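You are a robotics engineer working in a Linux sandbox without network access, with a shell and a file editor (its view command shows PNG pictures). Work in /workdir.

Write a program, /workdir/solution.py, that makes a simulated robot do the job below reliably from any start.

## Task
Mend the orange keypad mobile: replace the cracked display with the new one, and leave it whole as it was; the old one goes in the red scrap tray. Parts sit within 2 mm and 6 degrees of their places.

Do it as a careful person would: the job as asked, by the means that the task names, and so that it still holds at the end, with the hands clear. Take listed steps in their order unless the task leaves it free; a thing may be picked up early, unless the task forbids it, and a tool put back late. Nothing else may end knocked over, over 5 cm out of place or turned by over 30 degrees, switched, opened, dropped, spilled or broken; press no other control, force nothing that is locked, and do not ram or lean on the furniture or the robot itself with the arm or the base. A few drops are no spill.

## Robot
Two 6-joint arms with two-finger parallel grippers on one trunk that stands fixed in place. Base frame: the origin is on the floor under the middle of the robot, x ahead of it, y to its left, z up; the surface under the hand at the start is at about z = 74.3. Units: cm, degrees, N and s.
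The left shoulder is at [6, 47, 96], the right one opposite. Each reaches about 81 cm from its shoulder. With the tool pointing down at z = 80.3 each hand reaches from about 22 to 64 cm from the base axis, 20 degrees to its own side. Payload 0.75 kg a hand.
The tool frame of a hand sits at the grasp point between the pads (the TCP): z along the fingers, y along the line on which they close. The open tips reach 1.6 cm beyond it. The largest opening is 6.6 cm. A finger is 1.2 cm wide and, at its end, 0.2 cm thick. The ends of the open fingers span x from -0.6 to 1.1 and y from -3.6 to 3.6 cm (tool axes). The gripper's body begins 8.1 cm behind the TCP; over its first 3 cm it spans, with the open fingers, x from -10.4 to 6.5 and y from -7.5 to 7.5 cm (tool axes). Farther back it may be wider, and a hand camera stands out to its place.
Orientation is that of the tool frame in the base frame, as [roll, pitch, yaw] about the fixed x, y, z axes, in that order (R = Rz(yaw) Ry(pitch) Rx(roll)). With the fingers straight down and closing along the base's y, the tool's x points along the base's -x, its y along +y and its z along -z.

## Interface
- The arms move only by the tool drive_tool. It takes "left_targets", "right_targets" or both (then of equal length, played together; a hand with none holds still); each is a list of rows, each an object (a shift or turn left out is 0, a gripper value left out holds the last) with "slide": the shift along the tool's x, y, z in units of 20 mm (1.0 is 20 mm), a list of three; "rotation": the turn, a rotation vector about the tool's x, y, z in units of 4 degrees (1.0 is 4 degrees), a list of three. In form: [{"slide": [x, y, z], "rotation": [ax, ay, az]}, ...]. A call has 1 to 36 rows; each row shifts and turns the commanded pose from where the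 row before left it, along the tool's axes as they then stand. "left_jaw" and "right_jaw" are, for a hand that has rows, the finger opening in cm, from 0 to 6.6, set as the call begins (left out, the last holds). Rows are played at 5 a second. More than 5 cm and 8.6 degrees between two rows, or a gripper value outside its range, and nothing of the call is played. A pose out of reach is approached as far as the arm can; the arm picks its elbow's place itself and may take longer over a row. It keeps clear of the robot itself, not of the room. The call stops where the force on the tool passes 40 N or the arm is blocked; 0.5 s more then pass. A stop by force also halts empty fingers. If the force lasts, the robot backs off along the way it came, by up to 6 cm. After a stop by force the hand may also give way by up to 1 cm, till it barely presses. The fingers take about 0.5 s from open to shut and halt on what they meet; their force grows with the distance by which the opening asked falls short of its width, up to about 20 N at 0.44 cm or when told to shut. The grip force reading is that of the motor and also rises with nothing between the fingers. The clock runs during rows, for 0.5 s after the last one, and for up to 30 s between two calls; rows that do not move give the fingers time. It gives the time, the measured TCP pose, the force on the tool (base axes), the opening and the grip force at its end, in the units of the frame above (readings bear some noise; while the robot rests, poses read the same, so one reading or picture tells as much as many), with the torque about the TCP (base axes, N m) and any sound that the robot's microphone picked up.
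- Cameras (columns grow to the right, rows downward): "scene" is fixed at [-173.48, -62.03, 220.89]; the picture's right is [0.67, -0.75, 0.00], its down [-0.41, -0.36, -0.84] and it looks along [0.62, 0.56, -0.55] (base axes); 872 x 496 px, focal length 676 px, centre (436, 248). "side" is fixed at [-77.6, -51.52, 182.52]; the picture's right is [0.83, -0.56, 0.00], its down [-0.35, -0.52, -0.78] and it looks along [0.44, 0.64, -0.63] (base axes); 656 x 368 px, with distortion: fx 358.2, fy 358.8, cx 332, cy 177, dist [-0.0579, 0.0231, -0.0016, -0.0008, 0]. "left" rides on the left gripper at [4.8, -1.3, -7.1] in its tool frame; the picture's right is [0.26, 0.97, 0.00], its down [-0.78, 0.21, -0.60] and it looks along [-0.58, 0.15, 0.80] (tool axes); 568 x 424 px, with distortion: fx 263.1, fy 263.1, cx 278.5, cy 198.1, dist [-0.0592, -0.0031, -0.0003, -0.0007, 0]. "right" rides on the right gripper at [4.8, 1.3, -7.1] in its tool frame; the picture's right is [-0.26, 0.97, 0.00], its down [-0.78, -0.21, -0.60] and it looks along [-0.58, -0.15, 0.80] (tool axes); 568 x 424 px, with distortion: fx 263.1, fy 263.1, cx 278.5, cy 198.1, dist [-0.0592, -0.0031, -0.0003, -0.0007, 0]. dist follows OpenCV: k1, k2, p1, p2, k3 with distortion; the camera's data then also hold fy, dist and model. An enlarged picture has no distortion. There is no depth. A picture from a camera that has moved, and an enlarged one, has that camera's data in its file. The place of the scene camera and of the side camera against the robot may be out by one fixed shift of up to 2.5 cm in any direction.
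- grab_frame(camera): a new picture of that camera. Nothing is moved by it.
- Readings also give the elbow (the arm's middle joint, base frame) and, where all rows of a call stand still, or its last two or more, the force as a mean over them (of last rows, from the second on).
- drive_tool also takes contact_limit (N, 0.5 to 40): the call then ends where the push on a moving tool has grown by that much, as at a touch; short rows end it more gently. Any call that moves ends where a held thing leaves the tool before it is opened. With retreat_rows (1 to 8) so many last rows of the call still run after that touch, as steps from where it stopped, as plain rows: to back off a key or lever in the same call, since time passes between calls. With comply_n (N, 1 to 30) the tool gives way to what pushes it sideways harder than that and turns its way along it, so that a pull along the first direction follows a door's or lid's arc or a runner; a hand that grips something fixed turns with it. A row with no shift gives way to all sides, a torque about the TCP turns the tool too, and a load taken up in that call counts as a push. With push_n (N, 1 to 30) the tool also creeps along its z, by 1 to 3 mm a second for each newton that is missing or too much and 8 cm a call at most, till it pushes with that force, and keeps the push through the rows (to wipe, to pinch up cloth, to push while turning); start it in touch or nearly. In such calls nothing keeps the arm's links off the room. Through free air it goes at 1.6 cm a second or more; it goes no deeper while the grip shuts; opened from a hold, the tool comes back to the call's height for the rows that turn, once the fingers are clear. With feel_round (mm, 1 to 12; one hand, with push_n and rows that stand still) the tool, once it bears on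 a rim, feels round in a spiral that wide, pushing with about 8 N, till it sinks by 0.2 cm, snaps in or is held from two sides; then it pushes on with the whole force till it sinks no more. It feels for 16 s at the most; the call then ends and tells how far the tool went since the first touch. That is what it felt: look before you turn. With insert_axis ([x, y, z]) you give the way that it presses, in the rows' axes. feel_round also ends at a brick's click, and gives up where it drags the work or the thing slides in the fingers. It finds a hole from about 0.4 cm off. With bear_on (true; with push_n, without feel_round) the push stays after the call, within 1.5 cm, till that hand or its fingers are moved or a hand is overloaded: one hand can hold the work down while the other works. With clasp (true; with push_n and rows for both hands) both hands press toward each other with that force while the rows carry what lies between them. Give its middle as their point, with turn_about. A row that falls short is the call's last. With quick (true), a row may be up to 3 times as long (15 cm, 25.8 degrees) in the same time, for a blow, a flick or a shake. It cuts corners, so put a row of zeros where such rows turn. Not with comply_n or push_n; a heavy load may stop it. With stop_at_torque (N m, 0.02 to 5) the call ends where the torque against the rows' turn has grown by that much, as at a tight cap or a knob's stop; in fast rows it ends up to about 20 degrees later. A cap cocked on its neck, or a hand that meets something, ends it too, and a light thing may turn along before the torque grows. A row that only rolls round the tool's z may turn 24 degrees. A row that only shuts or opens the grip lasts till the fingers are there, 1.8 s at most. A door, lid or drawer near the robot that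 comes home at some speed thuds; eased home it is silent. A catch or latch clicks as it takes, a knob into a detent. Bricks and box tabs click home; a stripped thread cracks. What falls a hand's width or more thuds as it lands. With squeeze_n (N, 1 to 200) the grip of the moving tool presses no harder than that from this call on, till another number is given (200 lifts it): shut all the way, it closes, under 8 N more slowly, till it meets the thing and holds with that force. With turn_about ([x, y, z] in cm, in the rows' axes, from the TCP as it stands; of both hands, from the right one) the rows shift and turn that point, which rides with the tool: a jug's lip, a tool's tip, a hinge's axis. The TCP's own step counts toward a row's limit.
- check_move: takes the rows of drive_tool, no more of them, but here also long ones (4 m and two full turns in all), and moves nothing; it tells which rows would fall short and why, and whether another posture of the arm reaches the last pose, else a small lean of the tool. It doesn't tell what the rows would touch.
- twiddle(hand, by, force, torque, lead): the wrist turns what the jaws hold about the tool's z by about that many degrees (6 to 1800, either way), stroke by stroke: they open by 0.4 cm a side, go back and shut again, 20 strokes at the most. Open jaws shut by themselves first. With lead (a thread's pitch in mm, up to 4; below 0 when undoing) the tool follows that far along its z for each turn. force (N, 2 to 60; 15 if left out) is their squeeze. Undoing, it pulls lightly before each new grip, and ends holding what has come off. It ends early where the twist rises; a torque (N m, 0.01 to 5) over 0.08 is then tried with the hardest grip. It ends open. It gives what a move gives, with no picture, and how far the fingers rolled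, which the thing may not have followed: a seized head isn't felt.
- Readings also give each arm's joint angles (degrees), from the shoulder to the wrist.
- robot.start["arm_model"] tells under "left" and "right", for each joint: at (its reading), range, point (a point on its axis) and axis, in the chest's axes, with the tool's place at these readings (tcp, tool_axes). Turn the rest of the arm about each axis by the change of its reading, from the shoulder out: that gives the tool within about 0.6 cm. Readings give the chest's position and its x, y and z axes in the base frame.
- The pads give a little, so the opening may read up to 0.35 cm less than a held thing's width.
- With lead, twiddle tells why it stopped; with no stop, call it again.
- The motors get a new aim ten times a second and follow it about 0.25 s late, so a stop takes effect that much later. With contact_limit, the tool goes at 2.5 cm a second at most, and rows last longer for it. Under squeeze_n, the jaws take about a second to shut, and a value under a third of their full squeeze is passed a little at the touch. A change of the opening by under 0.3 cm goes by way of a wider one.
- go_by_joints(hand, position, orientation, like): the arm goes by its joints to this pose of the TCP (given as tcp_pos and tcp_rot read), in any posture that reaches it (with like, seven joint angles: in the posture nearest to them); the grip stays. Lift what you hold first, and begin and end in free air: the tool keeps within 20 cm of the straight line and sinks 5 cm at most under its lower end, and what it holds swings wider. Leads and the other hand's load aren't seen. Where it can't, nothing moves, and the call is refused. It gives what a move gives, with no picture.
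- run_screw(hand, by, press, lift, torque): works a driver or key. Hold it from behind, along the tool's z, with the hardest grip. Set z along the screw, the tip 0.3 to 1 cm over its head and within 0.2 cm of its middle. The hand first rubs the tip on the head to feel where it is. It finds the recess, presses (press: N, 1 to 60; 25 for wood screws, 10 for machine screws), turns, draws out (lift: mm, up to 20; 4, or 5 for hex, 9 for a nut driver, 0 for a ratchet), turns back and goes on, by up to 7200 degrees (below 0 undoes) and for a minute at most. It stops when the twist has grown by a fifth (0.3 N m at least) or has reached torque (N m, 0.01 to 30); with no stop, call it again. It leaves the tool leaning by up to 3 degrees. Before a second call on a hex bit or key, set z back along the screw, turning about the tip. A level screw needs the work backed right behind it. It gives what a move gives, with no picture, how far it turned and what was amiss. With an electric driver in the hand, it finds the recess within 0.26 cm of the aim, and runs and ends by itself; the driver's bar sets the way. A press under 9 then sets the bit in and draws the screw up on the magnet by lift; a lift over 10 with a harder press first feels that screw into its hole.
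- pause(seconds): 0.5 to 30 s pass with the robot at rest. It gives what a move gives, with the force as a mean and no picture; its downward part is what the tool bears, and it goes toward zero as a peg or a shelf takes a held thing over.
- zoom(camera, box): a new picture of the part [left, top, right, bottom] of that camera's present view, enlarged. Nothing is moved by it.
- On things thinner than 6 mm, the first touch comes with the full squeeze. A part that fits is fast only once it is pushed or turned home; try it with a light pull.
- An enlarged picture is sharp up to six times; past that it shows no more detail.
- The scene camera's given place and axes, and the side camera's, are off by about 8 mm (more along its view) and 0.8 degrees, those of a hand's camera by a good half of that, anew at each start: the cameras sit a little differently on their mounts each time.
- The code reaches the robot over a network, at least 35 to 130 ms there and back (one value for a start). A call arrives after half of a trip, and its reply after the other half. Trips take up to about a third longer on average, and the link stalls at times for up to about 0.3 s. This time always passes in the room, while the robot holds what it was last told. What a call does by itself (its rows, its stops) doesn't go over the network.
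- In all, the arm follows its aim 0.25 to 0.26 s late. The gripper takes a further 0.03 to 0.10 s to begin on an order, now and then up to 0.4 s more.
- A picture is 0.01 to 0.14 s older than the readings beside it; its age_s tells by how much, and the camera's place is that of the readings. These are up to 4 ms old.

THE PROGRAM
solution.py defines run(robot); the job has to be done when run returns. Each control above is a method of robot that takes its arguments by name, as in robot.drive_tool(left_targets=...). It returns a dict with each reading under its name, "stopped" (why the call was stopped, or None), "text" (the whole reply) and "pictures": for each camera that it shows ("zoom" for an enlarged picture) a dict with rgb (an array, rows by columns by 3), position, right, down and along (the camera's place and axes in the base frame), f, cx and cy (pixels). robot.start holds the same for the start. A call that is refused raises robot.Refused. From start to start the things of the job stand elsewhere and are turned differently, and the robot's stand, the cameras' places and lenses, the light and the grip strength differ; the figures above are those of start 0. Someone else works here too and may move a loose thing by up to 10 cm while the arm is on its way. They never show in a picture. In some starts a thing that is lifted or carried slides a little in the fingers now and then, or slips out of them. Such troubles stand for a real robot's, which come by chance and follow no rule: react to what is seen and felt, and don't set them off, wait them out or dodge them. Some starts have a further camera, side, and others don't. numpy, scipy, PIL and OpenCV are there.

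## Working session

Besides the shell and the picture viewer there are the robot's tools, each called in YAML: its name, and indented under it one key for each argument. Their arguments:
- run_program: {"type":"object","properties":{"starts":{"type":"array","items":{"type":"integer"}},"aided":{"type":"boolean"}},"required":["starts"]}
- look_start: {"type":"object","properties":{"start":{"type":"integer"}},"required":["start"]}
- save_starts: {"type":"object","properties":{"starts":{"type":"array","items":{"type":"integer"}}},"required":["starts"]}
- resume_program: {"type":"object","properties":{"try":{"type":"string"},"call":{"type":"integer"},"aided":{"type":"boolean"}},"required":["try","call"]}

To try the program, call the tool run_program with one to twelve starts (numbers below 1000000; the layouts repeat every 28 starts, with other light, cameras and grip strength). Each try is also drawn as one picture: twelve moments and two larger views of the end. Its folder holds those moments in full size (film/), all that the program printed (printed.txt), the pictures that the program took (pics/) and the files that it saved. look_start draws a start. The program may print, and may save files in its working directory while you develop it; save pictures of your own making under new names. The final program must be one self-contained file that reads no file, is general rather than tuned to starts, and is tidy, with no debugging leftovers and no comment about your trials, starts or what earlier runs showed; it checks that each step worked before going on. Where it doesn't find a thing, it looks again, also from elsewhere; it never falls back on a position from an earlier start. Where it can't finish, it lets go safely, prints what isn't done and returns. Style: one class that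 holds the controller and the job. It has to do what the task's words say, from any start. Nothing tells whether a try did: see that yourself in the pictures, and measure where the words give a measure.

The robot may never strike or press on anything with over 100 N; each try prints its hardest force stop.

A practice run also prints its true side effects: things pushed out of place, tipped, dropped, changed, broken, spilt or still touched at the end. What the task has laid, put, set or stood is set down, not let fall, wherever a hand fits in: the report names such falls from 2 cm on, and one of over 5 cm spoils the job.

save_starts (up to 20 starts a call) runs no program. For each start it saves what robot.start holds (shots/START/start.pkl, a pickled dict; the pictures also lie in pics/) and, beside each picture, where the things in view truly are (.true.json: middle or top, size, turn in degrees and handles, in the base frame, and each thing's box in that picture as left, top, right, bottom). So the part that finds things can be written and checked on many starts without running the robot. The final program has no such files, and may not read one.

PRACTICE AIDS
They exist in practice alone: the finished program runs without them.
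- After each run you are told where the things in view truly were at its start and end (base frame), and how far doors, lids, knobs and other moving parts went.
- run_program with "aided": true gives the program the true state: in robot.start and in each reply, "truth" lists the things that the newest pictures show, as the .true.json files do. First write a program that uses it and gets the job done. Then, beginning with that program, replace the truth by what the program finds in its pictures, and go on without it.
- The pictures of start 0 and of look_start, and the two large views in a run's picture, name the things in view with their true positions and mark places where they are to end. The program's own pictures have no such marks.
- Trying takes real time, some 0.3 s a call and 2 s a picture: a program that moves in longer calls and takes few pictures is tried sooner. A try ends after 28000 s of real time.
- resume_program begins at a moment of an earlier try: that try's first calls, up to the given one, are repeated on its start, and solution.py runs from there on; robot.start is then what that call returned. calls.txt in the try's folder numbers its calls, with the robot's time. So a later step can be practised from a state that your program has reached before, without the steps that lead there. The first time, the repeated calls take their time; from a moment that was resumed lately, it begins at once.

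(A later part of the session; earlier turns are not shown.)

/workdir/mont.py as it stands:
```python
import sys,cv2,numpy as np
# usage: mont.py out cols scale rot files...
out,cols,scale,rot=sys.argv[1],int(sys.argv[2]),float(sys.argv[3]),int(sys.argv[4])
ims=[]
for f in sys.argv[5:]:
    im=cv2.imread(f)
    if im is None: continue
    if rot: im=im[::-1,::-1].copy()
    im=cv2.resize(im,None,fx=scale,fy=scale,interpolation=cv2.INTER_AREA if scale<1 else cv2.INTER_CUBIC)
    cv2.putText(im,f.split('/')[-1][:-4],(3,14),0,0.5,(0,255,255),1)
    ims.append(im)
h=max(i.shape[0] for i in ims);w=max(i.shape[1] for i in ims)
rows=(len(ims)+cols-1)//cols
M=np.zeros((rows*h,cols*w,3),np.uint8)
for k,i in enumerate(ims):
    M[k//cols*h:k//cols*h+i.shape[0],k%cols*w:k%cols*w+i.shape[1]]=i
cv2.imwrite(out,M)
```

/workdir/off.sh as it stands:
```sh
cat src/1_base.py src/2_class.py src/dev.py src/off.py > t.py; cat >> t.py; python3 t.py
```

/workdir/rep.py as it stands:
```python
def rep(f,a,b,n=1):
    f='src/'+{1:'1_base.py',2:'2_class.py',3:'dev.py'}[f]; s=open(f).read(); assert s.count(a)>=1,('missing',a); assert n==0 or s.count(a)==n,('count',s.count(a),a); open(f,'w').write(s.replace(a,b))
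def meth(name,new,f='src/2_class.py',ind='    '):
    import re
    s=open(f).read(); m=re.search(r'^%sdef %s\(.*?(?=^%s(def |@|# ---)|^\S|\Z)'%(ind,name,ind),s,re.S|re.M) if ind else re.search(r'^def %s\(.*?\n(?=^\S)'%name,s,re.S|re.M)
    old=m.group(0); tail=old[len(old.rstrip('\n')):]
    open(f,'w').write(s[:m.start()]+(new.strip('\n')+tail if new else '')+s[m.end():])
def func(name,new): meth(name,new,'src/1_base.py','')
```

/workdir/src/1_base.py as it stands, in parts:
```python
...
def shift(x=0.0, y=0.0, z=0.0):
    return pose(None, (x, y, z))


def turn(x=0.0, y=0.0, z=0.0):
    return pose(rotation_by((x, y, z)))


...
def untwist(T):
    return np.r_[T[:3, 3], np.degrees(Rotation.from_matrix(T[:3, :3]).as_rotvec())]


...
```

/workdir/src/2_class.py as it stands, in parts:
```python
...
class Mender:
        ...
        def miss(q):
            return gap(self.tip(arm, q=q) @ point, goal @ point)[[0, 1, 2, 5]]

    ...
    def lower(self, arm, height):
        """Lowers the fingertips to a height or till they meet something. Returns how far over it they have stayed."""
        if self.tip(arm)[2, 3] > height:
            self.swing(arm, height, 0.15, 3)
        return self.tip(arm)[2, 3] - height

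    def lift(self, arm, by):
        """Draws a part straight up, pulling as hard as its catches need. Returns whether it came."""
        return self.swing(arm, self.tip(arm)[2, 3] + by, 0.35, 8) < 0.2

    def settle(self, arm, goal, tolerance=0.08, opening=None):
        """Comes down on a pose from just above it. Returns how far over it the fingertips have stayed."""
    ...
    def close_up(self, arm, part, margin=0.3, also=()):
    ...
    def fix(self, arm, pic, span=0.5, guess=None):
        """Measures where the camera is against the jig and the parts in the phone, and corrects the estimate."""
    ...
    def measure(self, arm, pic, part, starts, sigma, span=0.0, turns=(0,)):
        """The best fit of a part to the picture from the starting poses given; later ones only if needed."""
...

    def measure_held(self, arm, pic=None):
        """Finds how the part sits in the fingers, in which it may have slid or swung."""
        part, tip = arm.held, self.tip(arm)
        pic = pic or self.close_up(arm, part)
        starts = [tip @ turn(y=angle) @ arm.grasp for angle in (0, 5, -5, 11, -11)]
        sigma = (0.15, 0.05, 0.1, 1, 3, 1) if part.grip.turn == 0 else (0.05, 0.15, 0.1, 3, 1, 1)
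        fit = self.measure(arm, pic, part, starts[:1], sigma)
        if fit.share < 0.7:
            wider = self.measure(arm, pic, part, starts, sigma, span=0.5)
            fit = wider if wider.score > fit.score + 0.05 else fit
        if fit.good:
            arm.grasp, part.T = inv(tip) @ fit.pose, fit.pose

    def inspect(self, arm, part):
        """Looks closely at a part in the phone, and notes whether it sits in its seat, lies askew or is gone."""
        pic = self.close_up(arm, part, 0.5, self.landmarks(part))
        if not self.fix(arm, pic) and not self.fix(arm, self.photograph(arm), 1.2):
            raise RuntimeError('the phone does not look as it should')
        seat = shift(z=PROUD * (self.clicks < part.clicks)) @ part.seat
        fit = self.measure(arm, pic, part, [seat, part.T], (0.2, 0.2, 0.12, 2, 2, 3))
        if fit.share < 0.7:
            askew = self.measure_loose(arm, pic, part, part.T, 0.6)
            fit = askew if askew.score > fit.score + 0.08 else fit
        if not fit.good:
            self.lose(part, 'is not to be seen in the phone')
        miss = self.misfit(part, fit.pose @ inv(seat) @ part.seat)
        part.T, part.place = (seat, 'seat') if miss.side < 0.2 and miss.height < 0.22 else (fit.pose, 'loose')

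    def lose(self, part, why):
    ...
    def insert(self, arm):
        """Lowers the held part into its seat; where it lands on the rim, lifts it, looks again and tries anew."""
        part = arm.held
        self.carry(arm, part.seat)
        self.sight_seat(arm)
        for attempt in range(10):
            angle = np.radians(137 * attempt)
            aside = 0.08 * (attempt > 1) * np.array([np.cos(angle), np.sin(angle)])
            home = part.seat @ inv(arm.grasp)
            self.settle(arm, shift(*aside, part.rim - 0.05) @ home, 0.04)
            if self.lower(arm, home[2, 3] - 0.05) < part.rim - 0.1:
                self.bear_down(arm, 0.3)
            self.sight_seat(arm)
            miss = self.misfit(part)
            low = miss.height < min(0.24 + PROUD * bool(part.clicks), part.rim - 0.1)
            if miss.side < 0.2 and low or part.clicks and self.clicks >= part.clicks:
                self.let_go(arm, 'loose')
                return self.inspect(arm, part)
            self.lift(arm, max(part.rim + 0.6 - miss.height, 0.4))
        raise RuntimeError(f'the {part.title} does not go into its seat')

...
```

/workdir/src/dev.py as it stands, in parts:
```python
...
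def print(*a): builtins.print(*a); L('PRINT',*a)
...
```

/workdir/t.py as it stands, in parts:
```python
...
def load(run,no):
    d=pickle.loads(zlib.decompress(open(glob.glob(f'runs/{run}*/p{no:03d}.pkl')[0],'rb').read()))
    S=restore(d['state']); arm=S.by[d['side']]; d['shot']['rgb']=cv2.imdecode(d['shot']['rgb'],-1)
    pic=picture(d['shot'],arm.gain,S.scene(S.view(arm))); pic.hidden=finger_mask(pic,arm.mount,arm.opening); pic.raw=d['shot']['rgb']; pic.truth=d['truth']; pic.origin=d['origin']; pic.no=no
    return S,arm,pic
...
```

```bash
cd /workdir && sed -n '/== pick new/,$p' runs/030*/log.txt | grep -v -e '->' | grep -v ' fix . ok' | sed 's/  */ /g' | cut -c1-170
```

```text
== pick new from loose t=271.6 call 203 cpu 43 right at [-0.6 0. 0.17] dir 180 lean 15 cost 1.9
 p51 fix r FAILED 14/14 jump [0. 0. 0. 0. 0. 0.] tip [15.5 5.83 1.26]
 p52 see new BAD sh0.37 n68 col0.90 [16.01 6.02 -1.72 0.25 0.07 1.77] d [ 0.08 -0.08 -0.12 0.64 12.65 0.48] TRUE 15.9,6.1 z-2.0..-0.3 y1 t13
 p52 see new ok sh0.95 n162 col0.93 [ 16.03 6. -1.41 -0.58 -12.95 1.27] d [ 0.16 -0.1 0.19 -0.39 -0.36 0.07] TRUE 15.9,6.1 z-2.0..-0.3 y1 t13
 settle 4 [ 0.01 0.04 -0.06 0.31 0.08 0.08]
 shut w 4.1 tip [15.46 5.94 -1.43]
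 p53 see new ok sh1.00 n150 col0.64 [ 15.77 6.2 -0.49 -0.6 -11.86 1.27] d [-0.02 -0.06 0.06 -0.67 0.46 0.08] TRUE 15.7,6.2 z-1.1..0.6 y1 t12
 held w 4.1 grasp off [-0.06 -0.01 0.13 -0.69 0.5 0.1 ] clicks 0
 insert 284.1
 carry to [3.2 0. 0.3 0. 0. 0. ]
 p54 see new ok sh0.99 n133 col0.68 [ 2.93 -0.24 1.85 -0.01 4.68 0.05] d [-0.02 -0. -0.23 -0.17 4.53 -0.01] TRUE 3.0,-0.3 z1.6..2.5 y0 t4
 settle 11 [-0.24 0.18 0.2 1.22 0.45 0. ]
 p55 see new ok sh1.00 n164 col0.76 [ 2.93 0.23 0.95 0.96 0.98 -0.12] d [-0. -0. -0.01 -0.12 0.58 0.04] TRUE 3.0,0.2 z0.8..1.5 y0 t1
 settle 8 [-0.1 0.12 0.1 0.58 0.66 -0.15]
 p56 see new ok sh1.00 n166 col0.75 [ 3.1 0.11 0.91 0.34 0.47 -0.09] d [ 0. -0. -0. -0.06 -0.09 0.01] TRUE 3.1,0.1 z0.8..1.4 y0 t1
 settle 10 [ 0.04 0. 0.06 0.78 -0.2 -0.14]
 bear 0.3 tip [ 2.67 -0.01 0.62] F [3.8, 3.3, 9.4] clicks 0
 p57 see new ok sh0.87 n127 col0.77 [ 3.22 -0.03 0.37 0.48 0.12 -0.07] d [-0.01 -0. -0. -0.17 0.64 0.05] TRUE 3.3,0.0 z0.3..0.9 y0 t1
 let go [ 3.22 -0.03 0.37 0.48 0.12 -0.07] F [3.8, 3.3, 9.4]
 p58 see new ok sh0.89 n147 col0.75 [ 3.23 -0.04 0.35 -0.34 0.25 -0.14] d [ 0.01 -0.01 -0.02 -0.83 0.13 -0.07] TRUE 3.3,0.0 z0.3..0.8 y0 t0
== pick board from mat t=328.9 call 267 cpu 46 right at [1.2 0. 0.28] dir 180 lean 15 cost 0.0
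 p59 fix r FAILED 0/0 jump [0. 0. 0. 0. 0. 0.] tip [ -2.48 -16.71 1.28]
 p60 see board ok sh0.76 n128 col0.29 [ -3.99 -16.43 -1.68 -0.16 0.22 -0.18] d [-0.17 -0.06 0.33 -0.68 -0.06 0.08] TRUE -3.9,-16.4 z-2.0..-1.6 y0 t0
 p60 see board ok sh0.80 n133 col0.28 [ -3.99 -16.42 -1.59 0.73 -2.5 0.36] d [-0.17 -0.05 0.42 0.22 -2.77 0.64] TRUE -3.9,-16.4 z-2.0..-1.6 y0 t0
 settle 4 [ 0.06 -0.01 -0.13 -0.08 -0.68 0.18]
 shut w 2.97 tip [ -2.69 -16.39 -1.52]
 p61 see board ok sh0.60 n75 col0.22 [ -4.18 -16.25 -0.97 -0.13 1.04 -0.56] d [ 0.03 0.06 -0.02 -0.15 0.42 -0.22] TRUE -4.1,-16.2 z-1.3..-0.8 y0 t0
 p61 see board ok sh0.71 n88 col0.22 [ -4.18 -16.2 -0.98 -0.05 0.94 0.2 ] d [ 0.03 0.11 -0.02 -0.07 0.31 0.54] TRUE -4.1,-16.2 z-1.3..-0.8 y0 t0
 held w 2.97 grasp off [-0.07 0.06 0.11 0.01 1.09 0.47] clicks 0
 insert 344.6
 carry to [0. 0. 0.9 0. 0. 0. ]
 p62 see board ok sh0.98 n122 col0.64 [ 0.08 -0.12 2. -0.19 0.07 -0.18] d [ 0. -0.07 -0.05 -0.16 0.04 -0.31] TRUE 0.1,-0.1 z1.9..2.4 y0 t0
 settle 8 [-0.06 0.13 0.07 0.88 0.03 -0.13]
 bear 0.3 tip [1.2 0.07 1.32] F [-3.9, -4.2, 5.7] clicks 0
 p63 see board ok sh0.75 n93 col0.54 [-0.02 0.08 1.2 0.91 -1.8 0.87] d [-0. 0.01 0.11 0.17 -2.08 1. ] TRUE 0.0,0.0 z0.9..1.6 y0 t1
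 settle 7 [-0.09 0.18 0.07 1.7 0.03 0.15]
 p64 see board ok sh0.72 n90 col0.50 [-0.09 0.2 1.33 1.19 -2.13 0.5 ] d [ 0. 0.01 0.03 -0.26 -2.39 0.48] TRUE -0.1,0.1 z0.9..1.8 y-1 t2
 settle 13 [-0.18 0.2 0.12 0.44 0.65 -0.37]
 p65 see board ok sh0.64 n80 col0.45 [-0.14 0.21 1.43 0.1 -2.46 -0.59] d [ 0.02 0.03 0.04 -0.36 -3.18 -0.14] TRUE -0.2,0.1 z0.9..1.7 y-2 t2
 p65 see board ok sh0.67 n84 col0.44 [-0.14 0.19 1.38 -0.15 -2.99 -0.43] d [ 0.02 0.02 -0.01 -0.6 -3.71 0.03] TRUE -0.2,0.1 z0.9..1.7 y-2 t2
 settle 9 [-0.15 0.2 0.3 1.71 -0.12 -0.1 ]
 p66 see board ok sh0.58 n74 col0.41 [-0.13 0.28 1.45 1.49 -3.17 0.14] d [-0.01 0. -0.1 -0.09 -3.25 0.29] TRUE -0.2,0.2 z0.9..1.8 y-1 t2
 p66 see board ok sh0.58 n74 col0.41 [-0.13 0.28 1.45 1.49 -3.17 0.14] d [-0.01 0. -0.1 -0.09 -3.25 0.29] TRUE -0.2,0.2 z0.9..1.8 y-1 t2
 settle 11 [-0.09 0.08 0.27 1.39 -0.59 0.03]
 p67 see board ok sh0.62 n79 col0.41 [-0.17 0.09 1.47 1.17 -4.46 -0.02] d [ 0.01 -0.01 -0.04 -0.22 -3.99 0.13] TRUE -0.3,0.0 z0.9..1.8 y-2 t2
 p67 see board ok sh0.62 n79 col0.41 [-0.17 0.09 1.47 1.17 -4.46 -0.02] d [ 0.01 -0.01 -0.04 -0.22 -3.99 0.13] TRUE -0.3,0.0 z0.9..1.8 y-2 t2
 settle 11 [-0.12 0.13 0.32 0.68 -0.72 0.25]
 p68 see board ok sh0.62 n81 col0.46 [-0.06 0.1 1.45 1.03 -3.79 0.27] d [-0. -0.02 -0.11 0.2 -2.89 0.24] TRUE -0.2,0.0 z0.9..1.8 y-1 t2
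 p68 see board ok sh0.62 n81 col0.46 [-0.06 0.1 1.45 1.03 -3.79 0.27] d [-0. -0.02 -0.11 0.2 -2.89 0.24] TRUE -0.2,0.0 z0.9..1.8 y-1 t2
 settle 6 [-0.09 0.13 0.27 -0.02 0.71 -0.49]
 p69 see board ok sh0.92 n122 col0.51 [-0.31 0.27 1.16 0.51 1.62 -1.71] d [-0.07 -0.06 -0.4 0.56 0.98 -1.24] TRUE -0.4,0.3 z0.9..1.7 y-2 t2
 settle 4 [ 0.02 0.03 -0.05 0.35 0.41 -0.01]
 bear 0.3 tip [1.29 0.02 1.43] F [-5.7, -6.2, 5.4] clicks 0
 p70 see board ok sh0.94 n123 col0.48 [-0.01 -0.01 1.12 -0.17 1.89 -0.46] d [-0. 0. 0.04 -0.37 1.68 -0.46] TRUE -0.1,0.0 z0.9..1.6 y0 t1
 let go [-0.01 -0.01 1.12 -0.17 1.89 -0.46] F [-5.7, -6.2, 5.4]
 p71 see board ok sh0.84 n161 col0.62 [ 0.02 -0.05 0.97 -0.57 0.34 -0.21] d [ 0.04 -0.04 -0.15 -0.39 -1.56 0.24] TRUE 0.0,0.0 z0.9..1.3 y0 t0
== pick frame from mat t=449.1 call 410 cpu 55 left at [0. 0. 0.6] dir 0 lean 15 cost 0.7
 p73 see frame ok sh0.95 n341 col0.39 [-5.27 8.55 -1.96 -0.03 0.11 0.27] d [-0.05 -0.01 0.06 0.01 0.37 -0.06] TRUE -5.3,8.6 z-2.0..-0.6 y0 t0
 settle 4 [-0.08 -0.11 0.05 -0.43 -0.13 -0.18]
 shut w 5.38 tip [-5.4 8.47 -1.34]
 p74 see frame ok sh0.95 n284 col0.28 [-5.17 8.61 -1.14 0.71 -0.22 0.42] d [-0.04 -0.09 0.01 0.16 0.07 0.1 ] TRUE -5.2,8.6 z-1.2..0.3 y1 t0
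 held w 5.38 grasp off [ 0.09 -0.01 -0.01 0.49 0.2 0.35] clicks 0
 insert 467.6
 carry to [0. 0. 0.33 0. 0. 0. ]
 p75 see frame ok sh0.89 n236 col0.55 [ 0.14 -0.07 1.75 0.17 -0.44 0.13] d [-0. 0. 0.01 0.23 -0.17 0.09] TRUE 0.2,-0.1 z1.7..3.2 y0 t0
 settle 10 [-0.12 -0.11 0.1 -0.87 -0.12 -0.14]
 bear 0.3 tip [-0.12 -0.03 1.04] F [-0.7, 0.1, 3.5] clicks 0
 p76 see frame ok sh0.86 n183 col0.61 [-0.03 -0.08 0.43 -1.59 0.18 -0.01] d [ 0.01 -0. -0.01 -0.18 0.22 -0.09] TRUE 0.0,-0.1 z0.3..1.9 y0 t2
 let go [-0.03 -0.08 0.43 -1.59 0.18 -0.01] F [-0.7, 0.1, 3.5]
 ! 488.0 None ['heard: snap']
 p77 see frame ok sh0.89 n231 col0.68 [-0. -0. 0.34 -0.04 0.1 -0.04] d [ 0.03 0.08 -0.09 1.55 -0.08 -0.03] TRUE 0.0,0.0 z0.3..1.8 y0 t0
== pick camera from mat t=489.9 call 446 cpu 59 right at [-0.08 0. 0.67] dir 180 lean 15 cost 1.0
 p79 see camera ok sh0.93 n90 col0.78 [ 8.94 6.29 -1.99 0.01 0.04 0.11] d [0. 0. 0.01 0.26 0.14 0.04] TRUE 8.9,6.3 z-2.0..-1.1 y0 t0
 settle 8 [-0.05 0.01 -0.02 0.35 0.17 -0.13]
 shut w 1.08 tip [ 8.79 6.35 -1.45]
 p80 see camera ok sh0.95 n74 col0.72 [ 8.66 6.58 -0.77 0.73 0.89 -0. ] d [-0.02 0.02 -0.03 -0.1 0.1 -0.16] TRUE 8.7,6.5 z-0.8..0.2 y0 t1
 held w 1.08 grasp off [ 0.05 -0.03 0.1 -0.45 -0.17 -0.03] clicks 1
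 insert 513.3
 carry to [5.2 0. 1. 0. 0. 0. ]
 p81 see camera ok sh0.97 n74 col0.62 [ 5.29 -0.27 2.04 -0.26 1.13 -0.02] d [-0.02 -0.01 -0.05 0.08 1.43 0.06] TRUE 5.3,-0.3 z2.1..3.0 y0 t0
 settle 3 [ 0.08 -0.1 -0.12 -0.66 -0.49 0.07]
 bear 0.3 tip [ 5.12 -0.04 1.64] F [-5.4, -5.0, 5.9] clicks 1
 p82 see camera ok sh1.00 n76 col0.63 [ 5.25 -0.09 0.98 -0.78 0.41 0.05] d [-0.01 -0. -0.03 0.05 1.1 0.04] TRUE 5.2,-0.1 z1.0..2.0 y0 t2
 let go [ 5.25 -0.09 0.98 -0.78 0.41 0.05] F [-5.4, -5.0, 5.9]
 p83 see camera ok sh0.84 n81 col0.74 [ 5.26 -0.05 0.96 0.6 0.18 -0.83] d [ 0.01 0.03 -0.02 1.38 -0.22 -0.88] TRUE 5.2,0.0 z1.0..2.0 y0 t0
== pick speaker from mat t=525.6 call 477 cpu 62 right at [0. 0. 0.67] dir 180 lean 15 cost 0.0
 p85 see speaker ok sh0.99 n128 col0.74 [11.36 -1.27 -1.96 0.06 -0.13 0.09] d [-0.01 0.01 0.08 -0.06 0.68 -0.03] TRUE 11.3,-1.3 z-2.0..-1.0 y0 t0
 settle 4 [ 0.07 -0.13 -0.35 -0.26 -0.23 -0.09]
 settle 4 [ 0.02 -0.01 -0.06 0.02 -0.11 -0.07]
 shut w 2.88 tip [11.43 -1.31 -1.38]
 p86 see speaker ok sh0.88 n99 col0.71 [11.23 -1.13 -1.18 0.77 0.04 0.17] d [ 0.03 -0.04 0.06 0.24 -0.25 0.12] TRUE 11.2,-1.2 z-1.2..-0.2 y0 t0
 held w 2.88 grasp off [-0.04 0. 0.14 0.31 -0.04 0.27] clicks 1
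 insert 540.8
 carry to [3.38 0. 1. 0. 0. 0. ]
 p87 see speaker ok sh0.96 n109 col0.55 [ 3.17 -0.19 2.49 -0.1 2.15 0.29] d [-0.03 -0.01 -0.04 -0.08 2.2 0.22] TRUE 3.2,-0.2 z2.4..3.5 y0 t0
 settle 9 [ 0.01 0.03 0.02 -0.09 -0.54 -0.21]
 bear 0.3 tip [3.39 0.01 1.68] F [-5.9, -6.7, 4.9] clicks 1
 p88 see speaker ok sh0.88 n100 col0.54 [ 3.37 -0.01 1.12 -0.41 -0.87 -0.16] d [-0. 0. 0.02 -0.14 -0.13 0.08] TRUE 3.4,0.0 z1.0..2.1 y-1 t3
 let go [ 3.37 -0.01 1.12 -0.41 -0.87 -0.16] F [-5.9, -6.7, 4.9]
 p89 see speaker ok sh0.91 n118 col0.67 [ 3.39 -0.01 1.01 0.22 0.42 -0.42] d [ 0.02 -0. -0.11 0.63 1.29 -0.26] TRUE 3.4,0.0 z1.0..2.0 y-1 t0
== pick battery from mat t=560.3 call 513 cpu 66 left at [0. 0. 0.69] dir 0 lean 15 cost 0.7
 p91 see battery ok sh1.00 n206 col0.45 [ 9.82 -7.97 -1.98 -0.1 0.27 -0.05] d [ 0.04 0.08 0.07 0.24 -0.24 -0.02] TRUE 9.8,-8.0 z-2.0..-1.0 y0 t0
 settle 7 [ 0.07 0.06 -0.08 0.51 -0.63 0.18]
 shut w 3.89 tip [ 9.96 -7.91 -1.37]
 p92 see battery ok sh0.95 n170 col0.52 [10.24 -7.73 -0.88 0.45 -0.34 -0.09] d [ 0.1 0.04 -0.06 -0.11 0.4 -0.12] TRUE 10.2,-7.7 z-0.9..0.3 y0 t1
 held w 3.89 grasp off [-0.05 -0.03 0.01 -0.63 1.33 -0.21] clicks 1
 insert 583.0
 carry to [-2.82 0. 1. 0. 0. 0. ]
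 p93 see battery ok sh0.91 n163 col0.53 [-3.06 0.04 2.3 -0.58 0.62 0.56] d [-0.01 -0.01 0.01 -0.43 0.54 -0.04] TRUE -3.1,0.0 z2.3..3.4 y1 t1
 settle 5 [-0.01 -0.02 -0.05 0.6 0.24 0.03]
 bear 0.3 tip [-2.83 -0.01 1.69] F [-2.8, 3.8, 6.1] clicks 1
 p94 see battery ok sh0.88 n159 col0.54 [-2.88 -0.04 1.02 0.31 1.03 0.14] d [-0.01 -0. -0.02 0.02 0.61 0.07] TRUE -2.9,0.0 z1.0..2.1 y0 t1
 let go [-2.88 -0.04 1.02 0.31 1.03 0.14] F [-2.8, 3.8, 6.1]
 p95 see battery ok sh0.95 n196 col0.40 [-2.87 -0.03 1. -0.2 1.04 0.12] d [ 0.01 0.01 -0.01 -0.51 0.02 -0.03] TRUE -2.9,0.0 z1.0..2.1 y0 t0
== pick cover from mat t=599.9 call 547 cpu 68 left at [0. 0. 0.4] dir 0 lean 15 cost 0.0
 p97 see cover ok sh1.00 n509 col0.38 [-1.5 -8.82 -1.95 -0.09 0.16 0.01] d [ 0.04 -0.04 0.1 -0.18 0.2 0.03] TRUE -1.5,-8.8 z-2.0..-1.1 y0 t0
 settle 7 [ 0.01 -0.03 -0.08 0.07 0.12 -0.05]
 shut w 5.32 tip [-1.52 -8.85 -1.65]
 p98 see cover ok sh1.00 n473 col0.53 [-1.31 -8.63 -1.24 0.41 -0.41 0.11] d [-0.03 -0.05 -0.08 -0.16 0.04 0.13] TRUE -1.4,-8.7 z-1.3..-0.2 y0 t1
 held w 5.32 grasp off [-0.01 -0.02 0.01 -0.23 -0.08 0.08] clicks 1
 insert 614.8
 carry to [0. 0. 1.5 0. 0. 0. ]
 p99 fix l FAILED 48/48 jump [0. 0. 0. 0. 0. 0.] tip [-0.21 -0.05 2.97]
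 p100 fix l FAILED 42/43 jump [0. 0. 0. 0. 0. 0.] tip [-0.21 -0.05 2.97]
 p99 see cover ok sh1.00 n470 col0.32 [-0.22 -0.07 2.58 0.16 0.04 0.22] d [-0. -0. -0.01 0.06 0. -0.02] TRUE -0.2,-0.1 z2.6..3.5 y0 t0
 settle 5 [ 0. -0.03 0.03 0.36 -0.15 0.19]
 ! 625.2 None ['heard: snap']
 bear 0.3 tip [0.01 0.04 1.79] F [3.2, -1.1, 8.6] clicks 2
 p101 see cover ok sh1.00 n473 col0.44 [-0.01 0. 1.44 0.09 0.29 0.27] d [-0.02 -0. -0.01 -0.25 0.56 -0.02] TRUE 0.0,0.0 z1.4..2.4 y0 t0
 let go [-0.01 0. 1.44 0.09 0.29 0.27] F [3.2, -1.1, 8.6]
 p102 see cover ok sh0.86 n419 col0.48 [ 0.19 0.01 1.43 -0.02 0.86 0.13] d [ 0.19 0. -0.01 -0.1 0.58 -0.14] TRUE 0.0,0.0 z1.5..2.4 y0 t0
PRINT The new display is in, the phone is closed and the cracked display lies in the tray.
left leads [-0.24 -0.95 -0.6 -0.13 -0. -0.25] [0.18 0.94 0.45 0.15 0.34 0.05]
right leads [-0.22 -0.95 -0.69 -0.02 0.15 -0.18] [0.15 0.88 0.51 0.35 0.62 0.09]
END t 637.2 calls 581 pics 102 cpu 73 jig [ 45.11 3.68 75.99 -90.59]
```

View /workdir/runs/030_start0/film.png

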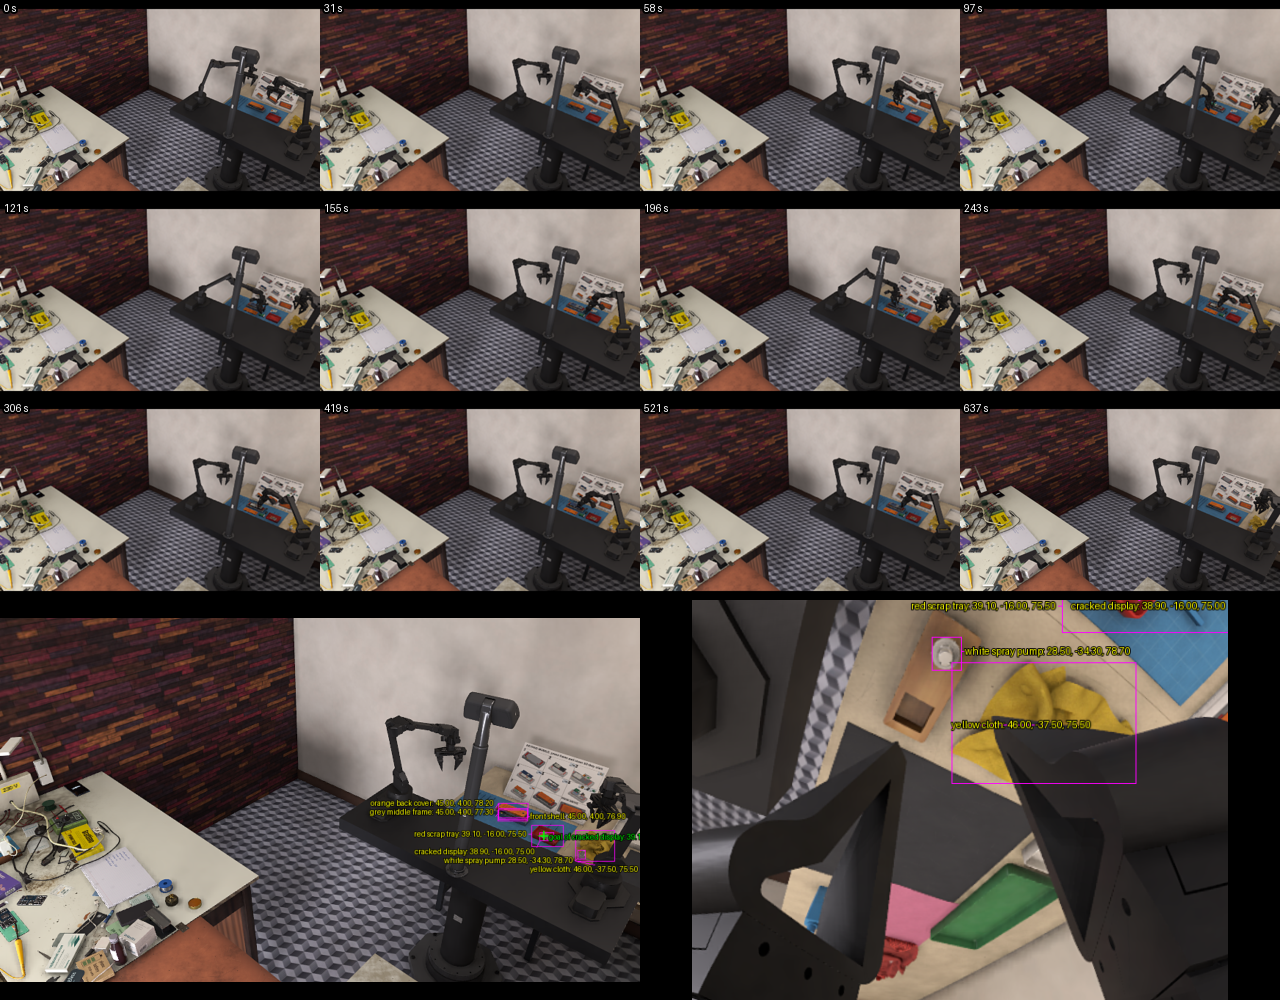

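```bash
cd /workdir && python3 mont.py m.png 3 0.8 0 runs/030*/v062board.jpg runs/030*/v063board.jpg runs/030*/v065board.jpg runs/030*/v067board.jpg runs/030*/v069board.jpg runs/030*/v071board.jpg; sed -n '/== pick new/,/p65 see/p' runs/030*/log.txt | grep -e '->' -e settle -e bear | sed 's/  */ /g' | cut -c1-150
```

```text
 settle 4 [ 0.01 0.04 -0.06 0.31 0.08 0.08]
 -> [-0.24 -0.27 1.73 0.12 0.17 0.07] did [10.81 0.18 -4.28 7.92 -5.58 9.06] F 1.3
 -> [-0.08 -0.09 1.1 0.05 0.18 0.2 ] did [ 0.87 4.1 -7.9 -3.83 6.85 2.64] F -0.1
 -> [-0.1 0.09 0.93 0.55 0.31 -0.38] did [ 0.01 -0. 0.36 -0.36 -0.84 0.59] F -1.6
 -> [-0.18 0.03 0.76 0.83 0.43 -0.13] did [ 0.14 -0.12 0.59 -0.1 -0.73 -0.17] F -1.3
 -> [-0.25 0.17 0.95 1.12 0.44 0.11] did [ 0. 0.11 -0.59 -0.2 0.29 -0.17] F -1.1
 -> [-0.14 0.15 0.99 1.04 0.14 0.23] did [-0.01 0. -0.12 -0.14 0.41 -0.05] F -1.0
 -> [-0.05 0.05 1.01 0.76 -0.08 -0.12] did [ 0.01 -0.08 0.08 0.01 0.3 0.39] F -0.6
 -> [-0.2 0.16 0.97 1.03 0.34 -0.17] did [-0.01 0.08 -0.03 0.08 -0.55 -0.03] F 0.0
 -> [-0.21 0.16 0.74 1.22 0.45 -0.1 ] did [ 0.03 -0.09 0.65 -0.04 -0.76 -0.11] F 4.3
 -> [-0.18 0.14 0.75 1.13 0.34 -0.08] did [ 0. 0.06 -0.16 -0.01 0.24 0.01] F 1.0
 -> [-0.18 0.13 0.75 1.03 0.34 -0.06] did [-0.02 0.09 -0.18 0.08 0.16 -0.04] F 1.7
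 -> [-0.24 0.19 0.75 1.22 0.45 0. ] did [ 0.02 0.01 -0.01 -0.06 -0.21 -0.06] F 4.3
 settle 11 [-0.24 0.18 0.2 1.22 0.45 0. ]
 -> [-0.29 0.23 0.69 1.31 0.55 0.08] did [-0. 0.13 -0.12 0.02 -0.14 -0.1 ] F 5.2
 -> [-0.28 0.23 0.69 1.13 0.34 -0.19] did [ 0.01 0.31 -0.66 -0.07 0.59 0.36] F 5.4
 -> [-0.31 0.25 0.67 1.13 0.44 -0.19] did [-0.02 0.03 -0.02 0.08 -0.08 -0.05] F 12.5
 -> [-0.15 0.18 0.69 0.68 0.77 -0.07] did [-0.08 -0.03 -0.05 0.08 0.44 -0.1 ] F -2.9
 -> [-0.29 0.4 1.3 1.14 1.29 -0.07] did [-0.06 -0.49 -0.16 0.01 -0.05 -0.07] F -1.7
 -> [ 0.1 0.06 1.08 0.13 0.03 -0.19] did [ 0.02 0.42 -0.57 -0.14 1.74 0.35] F 0.0
 -> [-0.09 -0.11 0.66 -0.11 0.62 0.36] did [ 0.01 0.13 0.63 0.71 -0.97 -0.79] F -0.5
 -> [-0.05 0.06 0.66 0.29 0.54 -0.01] did [-0.01 -0.04 0.06 -0.42 -0.28 0.43] F -1.9
 -> [-0.06 0.1 0.68 0.39 0.55 0.08] did [-0. 0.04 -0.11 -0.06 0.02 -0.07] F -1.0
 -> [-0.06 0.06 0.7 0.29 0.54 -0.01] did [ 0.01 -0.04 0.04 0.06 0.06 0.09] F -1.1
 -> [-0.11 0.12 0.66 0.48 0.66 -0.04] did [ 0.02 0.03 0.03 -0.07 -0.28 0.04] F 1.9
 -> [-0.1 0.11 0.65 0.49 0.66 -0.14] did [ 0.01 -0.06 0.14 -0.01 -0.09 0.1 ] F 1.1
 -> [-0.1 0.12 0.65 0.58 0.66 -0.15] did [ 0.02 -0.07 0.13 -0.07 -0.14 0.04] F 2.1
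 settle 8 [-0.1 0.12 0.1 0.58 0.66 -0.15]
 -> [-0.1 0.12 0.65 0.58 0.66 -0.05] did [-0.01 0.01 -0.03 0.02 0.03 -0.11] F 2.5
 -> [-0.11 0.13 0.63 0.58 0.66 -0.05] did [-0. 0.07 -0.1 -0. 0.03 0. ] F 8.6
 -> [-0.1 0.11 0.64 0.39 0.55 -0.12] did [-0.02 0.2 -0.43 0.05 0.43 0.08] F 4.9
 -> [-0.15 0.19 1.23 0.81 1. -0.17] did [-0.02 -1.15 1.15 0.01 -0.71 -0.01] F -1.3
 -> [-0.06 -0.23 1.12 0.16 0.16 0.24] did [ 0.25 0.3 -0.5 -0.08 1.26 -0.02] F 0.8
 -> [-0.03 -0.11 0.78 0.56 0.18 -0.01] did [ 0. 0.04 0.6 -0.3 -0.95 0.23] F -0.2
 -> [-0.07 0.04 0.87 0.95 0.2 -0.08] did [ 0.02 0.03 -0.23 -0.31 -0.09 0.15] F -1.4
 -> [-0.12 -0.01 0.9 0.95 0.2 0.02] did [ 0.06 0.01 -0.08 0. 0.07 -0.03] F -0.5
 -> [ 0.01 -0.11 0.72 0.76 -0. -0.04] did [-0. -0.1 0.53 0. -0.15 0.05] F -2.0
 -> [-0.1 0.09 0.8 1.25 0.22 -0.13] did [ 0. 0.07 -0.25 -0.24 -0.31 0.11] F -0.8
 -> [-0.03 -0.01 0.93 0.96 0.01 -0.08] did [-0. -0.05 -0.18 0.07 0.59 -0.01] F -0.6
 -> [-0.05 0.01 0.82 1.06 0.01 -0.1 ] did [ 0.03 0.08 0.06 -0.08 -0.21 0.04] F 1.4
 -> [-0.04 0.01 0.77 1.06 0.01 -0.09] did [-0.01 0.01 0.08 0. -0.09 -0.02] F 1.7
 -> [ 0.05 -0.07 0.61 0.78 -0.2 -0.14] did [-0.02 0.16 -0.03 0.07 0.22 0.03] F 1.0
 settle 10 [ 0.04 0. 0.06 0.78 -0.2 -0.14]
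 -> [ 0.03 -0.05 0.45 0.78 -0.3 -0.05] did [ 0.02 0.34 -0.37 -0.06 0.11 -0.06] F 2.6
 -> [ 0.03 -0.04 0.11 0.69 -0.51 -0.03] did [ 0.01 0.63 -0.62 -0.08 0.2 0.03] F 2.3
 -> [ 0.03 -0.04 0.09 0.69 -0.51 -0.03] did [ 0. 0.02 0.01 0. -0.02 -0. ] F 5.4
 -> [ 0.02 -0.03 0.08 0.69 -0.51 -0.13] did [ 0. 0.05 -0.08 -0.02 0.02 0.11] F 8.3
 -> [ 0.02 -0.03 0.08 0.69 -0.51 -0.13] did [0. 0. 0. 0. 0. 0.] F 9.4
 -> [ 0.02 -0.03 0.08 0.69 -0.51 -0.13] did [0. 0. 0. 0. 0. 0.] F 9.4
 bear 0.3 tip [ 2.67 -0.01 0.62] F [3.8, 3.3, 9.4] clicks 0
 settle 4 [ 0.06 -0.01 -0.13 -0.08 -0.68 0.18]
 -> [ 0.06 -0.09 1.16 -0.13 -0.06 0.13] did [-16.07 11.64 -29.75 1.31 21.11 -13.74] F 0.0
 -> [ 0.07 0.07 0.91 0.31 -0.2 0.1 ] did [ 0.05 0.56 -0.8 -0.55 0.14 -0.11] F 0.6
 -> [-0.18 -0.05 0.99 0.19 0.29 0.03] did [ 0.1 -0.03 0.02 0.42 -0.29 0.05] F 0.2
 -> [-0.16 0.29 0.98 1.06 0.24 0.01] did [-0.01 0.04 -0.07 -0.7 -0.52 0.06] F 0.0
 -> [-0.07 0.12 1.13 0.69 -0.08 0.1 ] did [ 0.04 -0.13 -0.12 0.04 0.73 0.05] F -0.9
 -> [-0.19 0.21 1.13 0.87 0.23 -0.04] did [-0. 0.06 -0.05 0.07 -0.38 0.08] F 0.6
 -> [-0.1 0.01 0.85 0.39 0.1 -0.02] did [-0.01 0.04 0.45 0.31 -0.06 -0.11] F -1.3
 -> [-0.09 0.12 0.76 0.78 0.12 -0.11] did [ 0.02 -0.08 0.34 -0.28 -0.55 0.08] F -1.3
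 -> [-0.06 0.14 0.42 0.88 0.03 -0.13] did [ 0.02 0.2 0.26 -0.13 -0.45 -0.01] F -0.3
 settle 8 [-0.06 0.13 0.07 0.88 0.03 -0.13]
 -> [-0.08 0.1 0.38 0.78 0.02 -0.1 ] did [ 0.01 0.11 -0.14 0.07 0.1 -0.01] F 1.5
 -> [-0.07 0.09 0.19 0.77 0.22 -0.1 ] did [-0.04 -0.08 0.57 0.2 -0.61 -0.19] F 3.5
 -> [-0.06 0.09 0.19 0.77 0.22 -0.1 ] did [-0.01 -0.03 0.06 0. -0.03 -0.01] F 4.2
 -> [-0.06 0.09 0.18 0.68 0.22 -0.07] did [-0.02 0.1 -0.18 0.07 0.16 -0.04] F 4.0
 -> [-0.06 0.08 0.18 0.68 0.22 -0.07] did [ 0.01 -0.03 0.05 0. -0.03 0. ] F 5.7
 bear 0.3 tip [1.2 0.07 1.32] F [-3.9, -4.2, 5.7] clicks 0
 -> [-0. 0.09 0.31 0.91 -1.8 0.87] did [-0.02 -0.04 0.06 0.01 -0.02 -0.03] F -3.0
 -> [-0.14 0.18 0.9 1.19 -1.39 0.78] did [ 0. -0.53 -0. 0.05 0.03 0.08] F -2.1
 -> [-0.15 0.21 1.08 1.28 -1.28 0.75] did [-0.01 -0.2 0.09 -0. -0.03 0.01] F -3.5
 -> [ 0.05 -0.37 0.75 -0.11 -0.33 0.15] did [-0.24 -1.47 3.79 1.88 -2.08 -0.43] F -0.5
 -> [-0.13 0.03 0.81 1.13 0.21 -0.29] did [ 0.07 -0.27 0.58 -0.59 -1.62 0.37] F -0.4
 -> [-0.12 0.04 0.81 1.32 0.12 0.16] did [ 0.02 0.07 -0.15 -0.13 0.09 -0.39] F 0.5
 -> [-0.07 0.1 0.82 1.51 0.03 0.2 ] did [-0.01 -0.06 0.09 -0.2 -0.09 -0.02] F -0.3
 -> [-0.05 0.14 0.53 1.52 -0.07 0.21] did [-0.02 0.34 -0.16 -0.06 -0.11 -0.03] F 0.8
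 -> [-0.05 0.13 0.48 1.52 -0.07 0.21] did [ 0.01 0.02 0.06 0.01 -0.08 -0.01] F 1.9
 -> [-0.09 0.18 0.43 1.7 0.03 0.15] did [ 0.02 0.01 0.12 -0.06 -0.35 0.03] F 3.6
 settle 7 [-0.09 0.18 0.07 1.7 0.03 0.15]
 -> [-0.09 0.17 0.42 1.51 0.13 0.11] did [-0.07 0.07 -0.11 0.22 0.11 -0.06] F 3.2
 -> [-0.09 0.17 0.42 1.51 0.13 0.11] did [0. 0. 0. 0. 0. 0.] F 6.5
 -> [-0.11 0.19 0.4 1.51 0.23 0.11] did [-0.03 0.01 0.03 0.09 -0.11 -0.08] F 11.2
 -> [-0.01 0.16 0.5 1. -2.43 0.35] did [ 0.02 0. -0.23 -0.17 0.53 0.31] F -2.2
 -> [-0.05 0.19 0.56 1.1 -2.33 0.32] did [ 0. -0.06 0.02 0. -0.11 0.01] F -3.2
 -> [-0.07 0.2 0.61 1.1 -2.33 0.32] did [ 0.01 0.03 -0.16 -0.01 0.13 0.03] F -2.7
 -> [-0.21 0.29 1.27 1.66 -1.81 0.74] did [ 0.01 -0.76 0.37 0.06 -0.29 -0.51] F -2.4
 -> [ 0.1 -0.06 0.95 0.16 0.03 0.32] did [-0.73 -1.51 4.1 3. -2.7 -1.71] F 0.2
 -> [-0.05 0.03 1.11 0.34 0.44 0.15] did [-0. -0.08 -0.02 0.16 -0.34 0.04] F -0.2
 -> [-0.1 0.08 1.13 0.43 0.64 0.12] did [-0.02 0. 0.01 0.11 -0.21 -0.07] F -0.9
 -> [-0.1 0.08 1.14 0.43 0.64 0.02] did [ 0.01 -0.03 0.04 -0.03 -0.04 0.11] F -0.9
 -> [-0.27 -0.07 1.19 0.05 1.03 0.05] did [ 0.03 0.05 -0.1 0.61 0.05 -0.17] F 0.3
 -> [-0.06 0.04 1.2 0.35 0.44 -0.05] did [ 0. -0.1 0.03 -0.76 0.24 0.39] F -0.7
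 -> [-0.25 0.18 1.28 0.71 0.95 -0.17] did [ 0.01 0.01 -0.04 0.12 -0.61 -0.03] F 0.1
 -> [-0.18 0.14 0.93 0.53 0.75 -0.31] did [ 0. 0.31 0.04 -0.03 -0.1 0.12] F 1.0
 -> [-0.17 0.15 0.69 0.44 0.64 -0.27] did [-0.02 0.33 -0.23 0.01 0.05 -0.05] F 3.9
 -> [-0.16 0.13 0.48 0.44 0.65 -0.37] did [ 0.02 0.1 0.22 0.02 -0.34 0.03] F 3.2
 -> [-0.16 0.13 0.48 0.44 0.65 -0.37] did [0. 0. 0. 0. 0. 0.] F 5.8
 -> [-0.17 0.13 0.47 0.44 0.65 -0.37] did [ 0.01 0.03 -0.04 -0. 0.01 0.01] F 5.2
 -> [-0.17 0.13 0.48 0.44 0.65 -0.37] did [ 0. -0.01 -0. -0. 0.01 0. ] F 5.7
 settle 13 [-0.18 0.2 0.12 0.44 0.65 -0.37]
 -> [-0.17 0.13 0.47 0.44 0.65 -0.37] did [ 0. 0.01 0. 0. -0.01 -0. ] F 6.9
 -> [-0.17 0.13 0.47 0.44 0.65 -0.37] did [0. 0. 0. 0. 0. 0.] F 8.4
 -> [-0.18 0.13 0.47 0.44 0.65 -0.37] did [ 0.01 0.02 -0.04 -0.01 0.02 0.01] F 9.9
```

View /workdir/m.png

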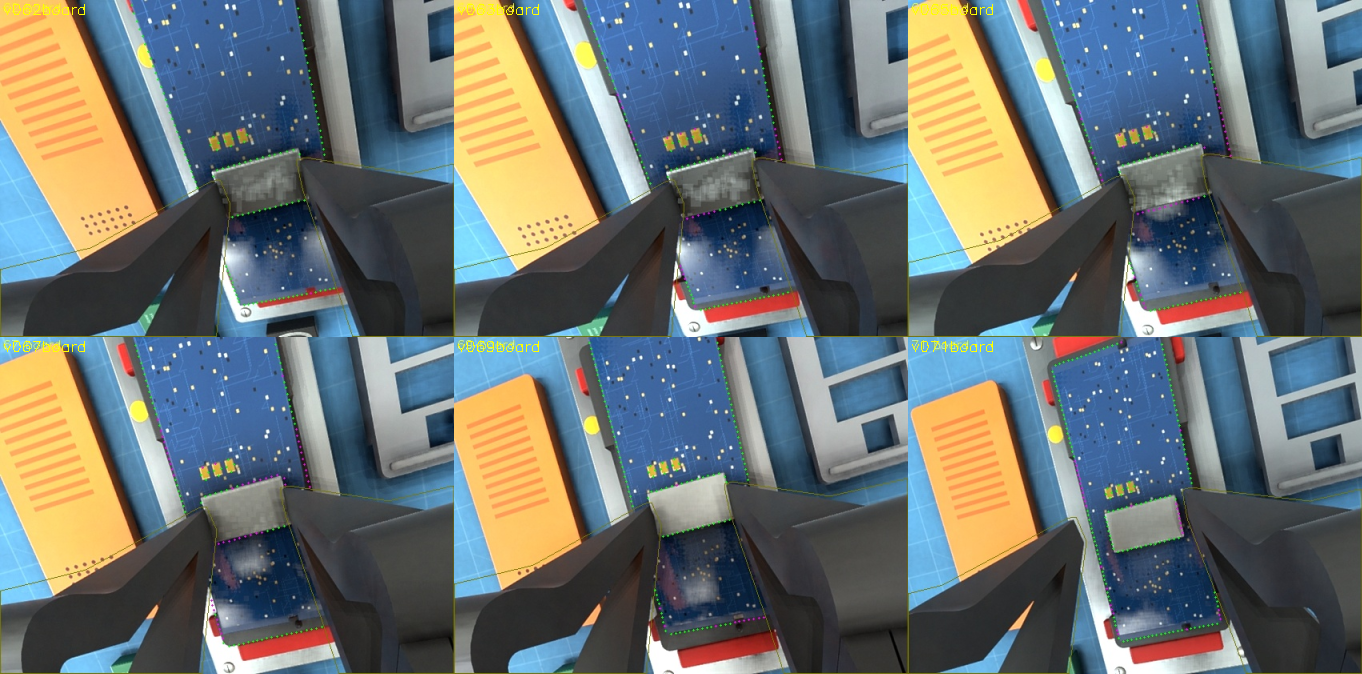

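```bash
cd /workdir && python3 - <<'E'
from rep import *
meth('measure_held','''
    def measure_held(self, arm, pic=None):
        """Finds how the part sits in the fingers, in which it may have swung or slid."""
        part, tip = arm.held, self.tip(arm)
        pic = pic or self.close_up(arm, part)
        starts = [tip @ turn(y=angle) @ arm.grasp for angle in (0, 2.5, -2.5, 5, -5, 10, -10)]
        sigma = (0.15, 0.05, 0.1, 1, 3, 1) if part.grip.turn == 0 else (0.05, 0.15, 0.1, 3, 1, 1)
        fit = self.measure(arm, pic, part, starts, sigma)
        if fit.share < 0.7:
            wider = self.measure(arm, pic, part, starts, sigma, span=0.5)
            fit = wider if wider.score > fit.score + 0.05 else fit
        if fit.good:
            arm.grasp, part.T = inv(tip) @ fit.pose, fit.pose
''')
rep(2,"""        part.T, part.place = (seat, 'seat') if miss.side < 0.2 and miss.height < 0.22 else (fit.pose, 'loose')
""","""        seated = miss.side < 0.2 and miss.height < 0.22 or 0 < part.clicks <= self.clicks
        part.T, part.place = (seat, 'seat') if seated else (fit.pose, 'loose')
""")
rep(2,"""            self.settle(arm, shift(*aside, part.rim - 0.05) @ home, 0.04)
""","""            self.settle(arm, shift(*aside, part.rim + 0.15) @ home, 0.05)
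""")
rep(2,"if self.lower(arm, home[2, 3] - 0.05) < part.rim - 0.1:","if self.lower(arm, home[2, 3] - 0.05) < part.rim - 0.1 and part.clicks:")
rep(2,"self.lift(arm, max(part.rim + 0.6 - miss.height, 0.4))","self.lift(arm, max(part.rim + 0.9 - miss.height, 0.4))")
E
python3 mont.py m.png 3 0.8 0 runs/030*/v099fix.jpg runs/030*/v101fix.jpg runs/030*/v102fix.jpg; grep -E 'p(99|10[0-2]) fix' runs/030*/log.txt; sh off.sh <<'E'
for n in (63,64,65,66,67,68):
    S,arm,pic=load('030',n); S.fix(arm,pic); 
    if n==63: g=arm.grasp
    arm.grasp=g; S.measure_held(arm,pic); g=arm.grasp; print(n,untwist(arm.held.T))
E
```

```text
   p99 fix l FAILED 48/48 jump [0. 0. 0. 0. 0. 0.] tip [-0.21 -0.05  2.97]
   p100 fix l FAILED 42/43 jump [0. 0. 0. 0. 0. 0.] tip [-0.21 -0.05  2.97]
   p101 fix l ok 64/94 jump [ 0.   -0.01  0.05 -0.02 -0.03 -0.01] tip [0.02 0.03 1.85]
   p102 fix l ok 168/179 jump [-0.34  0.01  0.01  0.03  0.44 -0.08] tip [-0.43 -0.02  3.77]
63 [-0.02  0.06  1.12  0.66  1.24 -0.11]
64 [-0.09  0.16  1.2   1.05  1.91 -0.81]
65 [-0.17  0.15  1.21  0.33  2.24 -1.88]
66 [-0.16  0.23  1.18  2.07  1.62 -1.09]
67 [-0.22  0.04  1.21  1.97  1.92 -1.61]
68 [-0.11  0.06  1.2   1.8   2.14 -1.15]
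```

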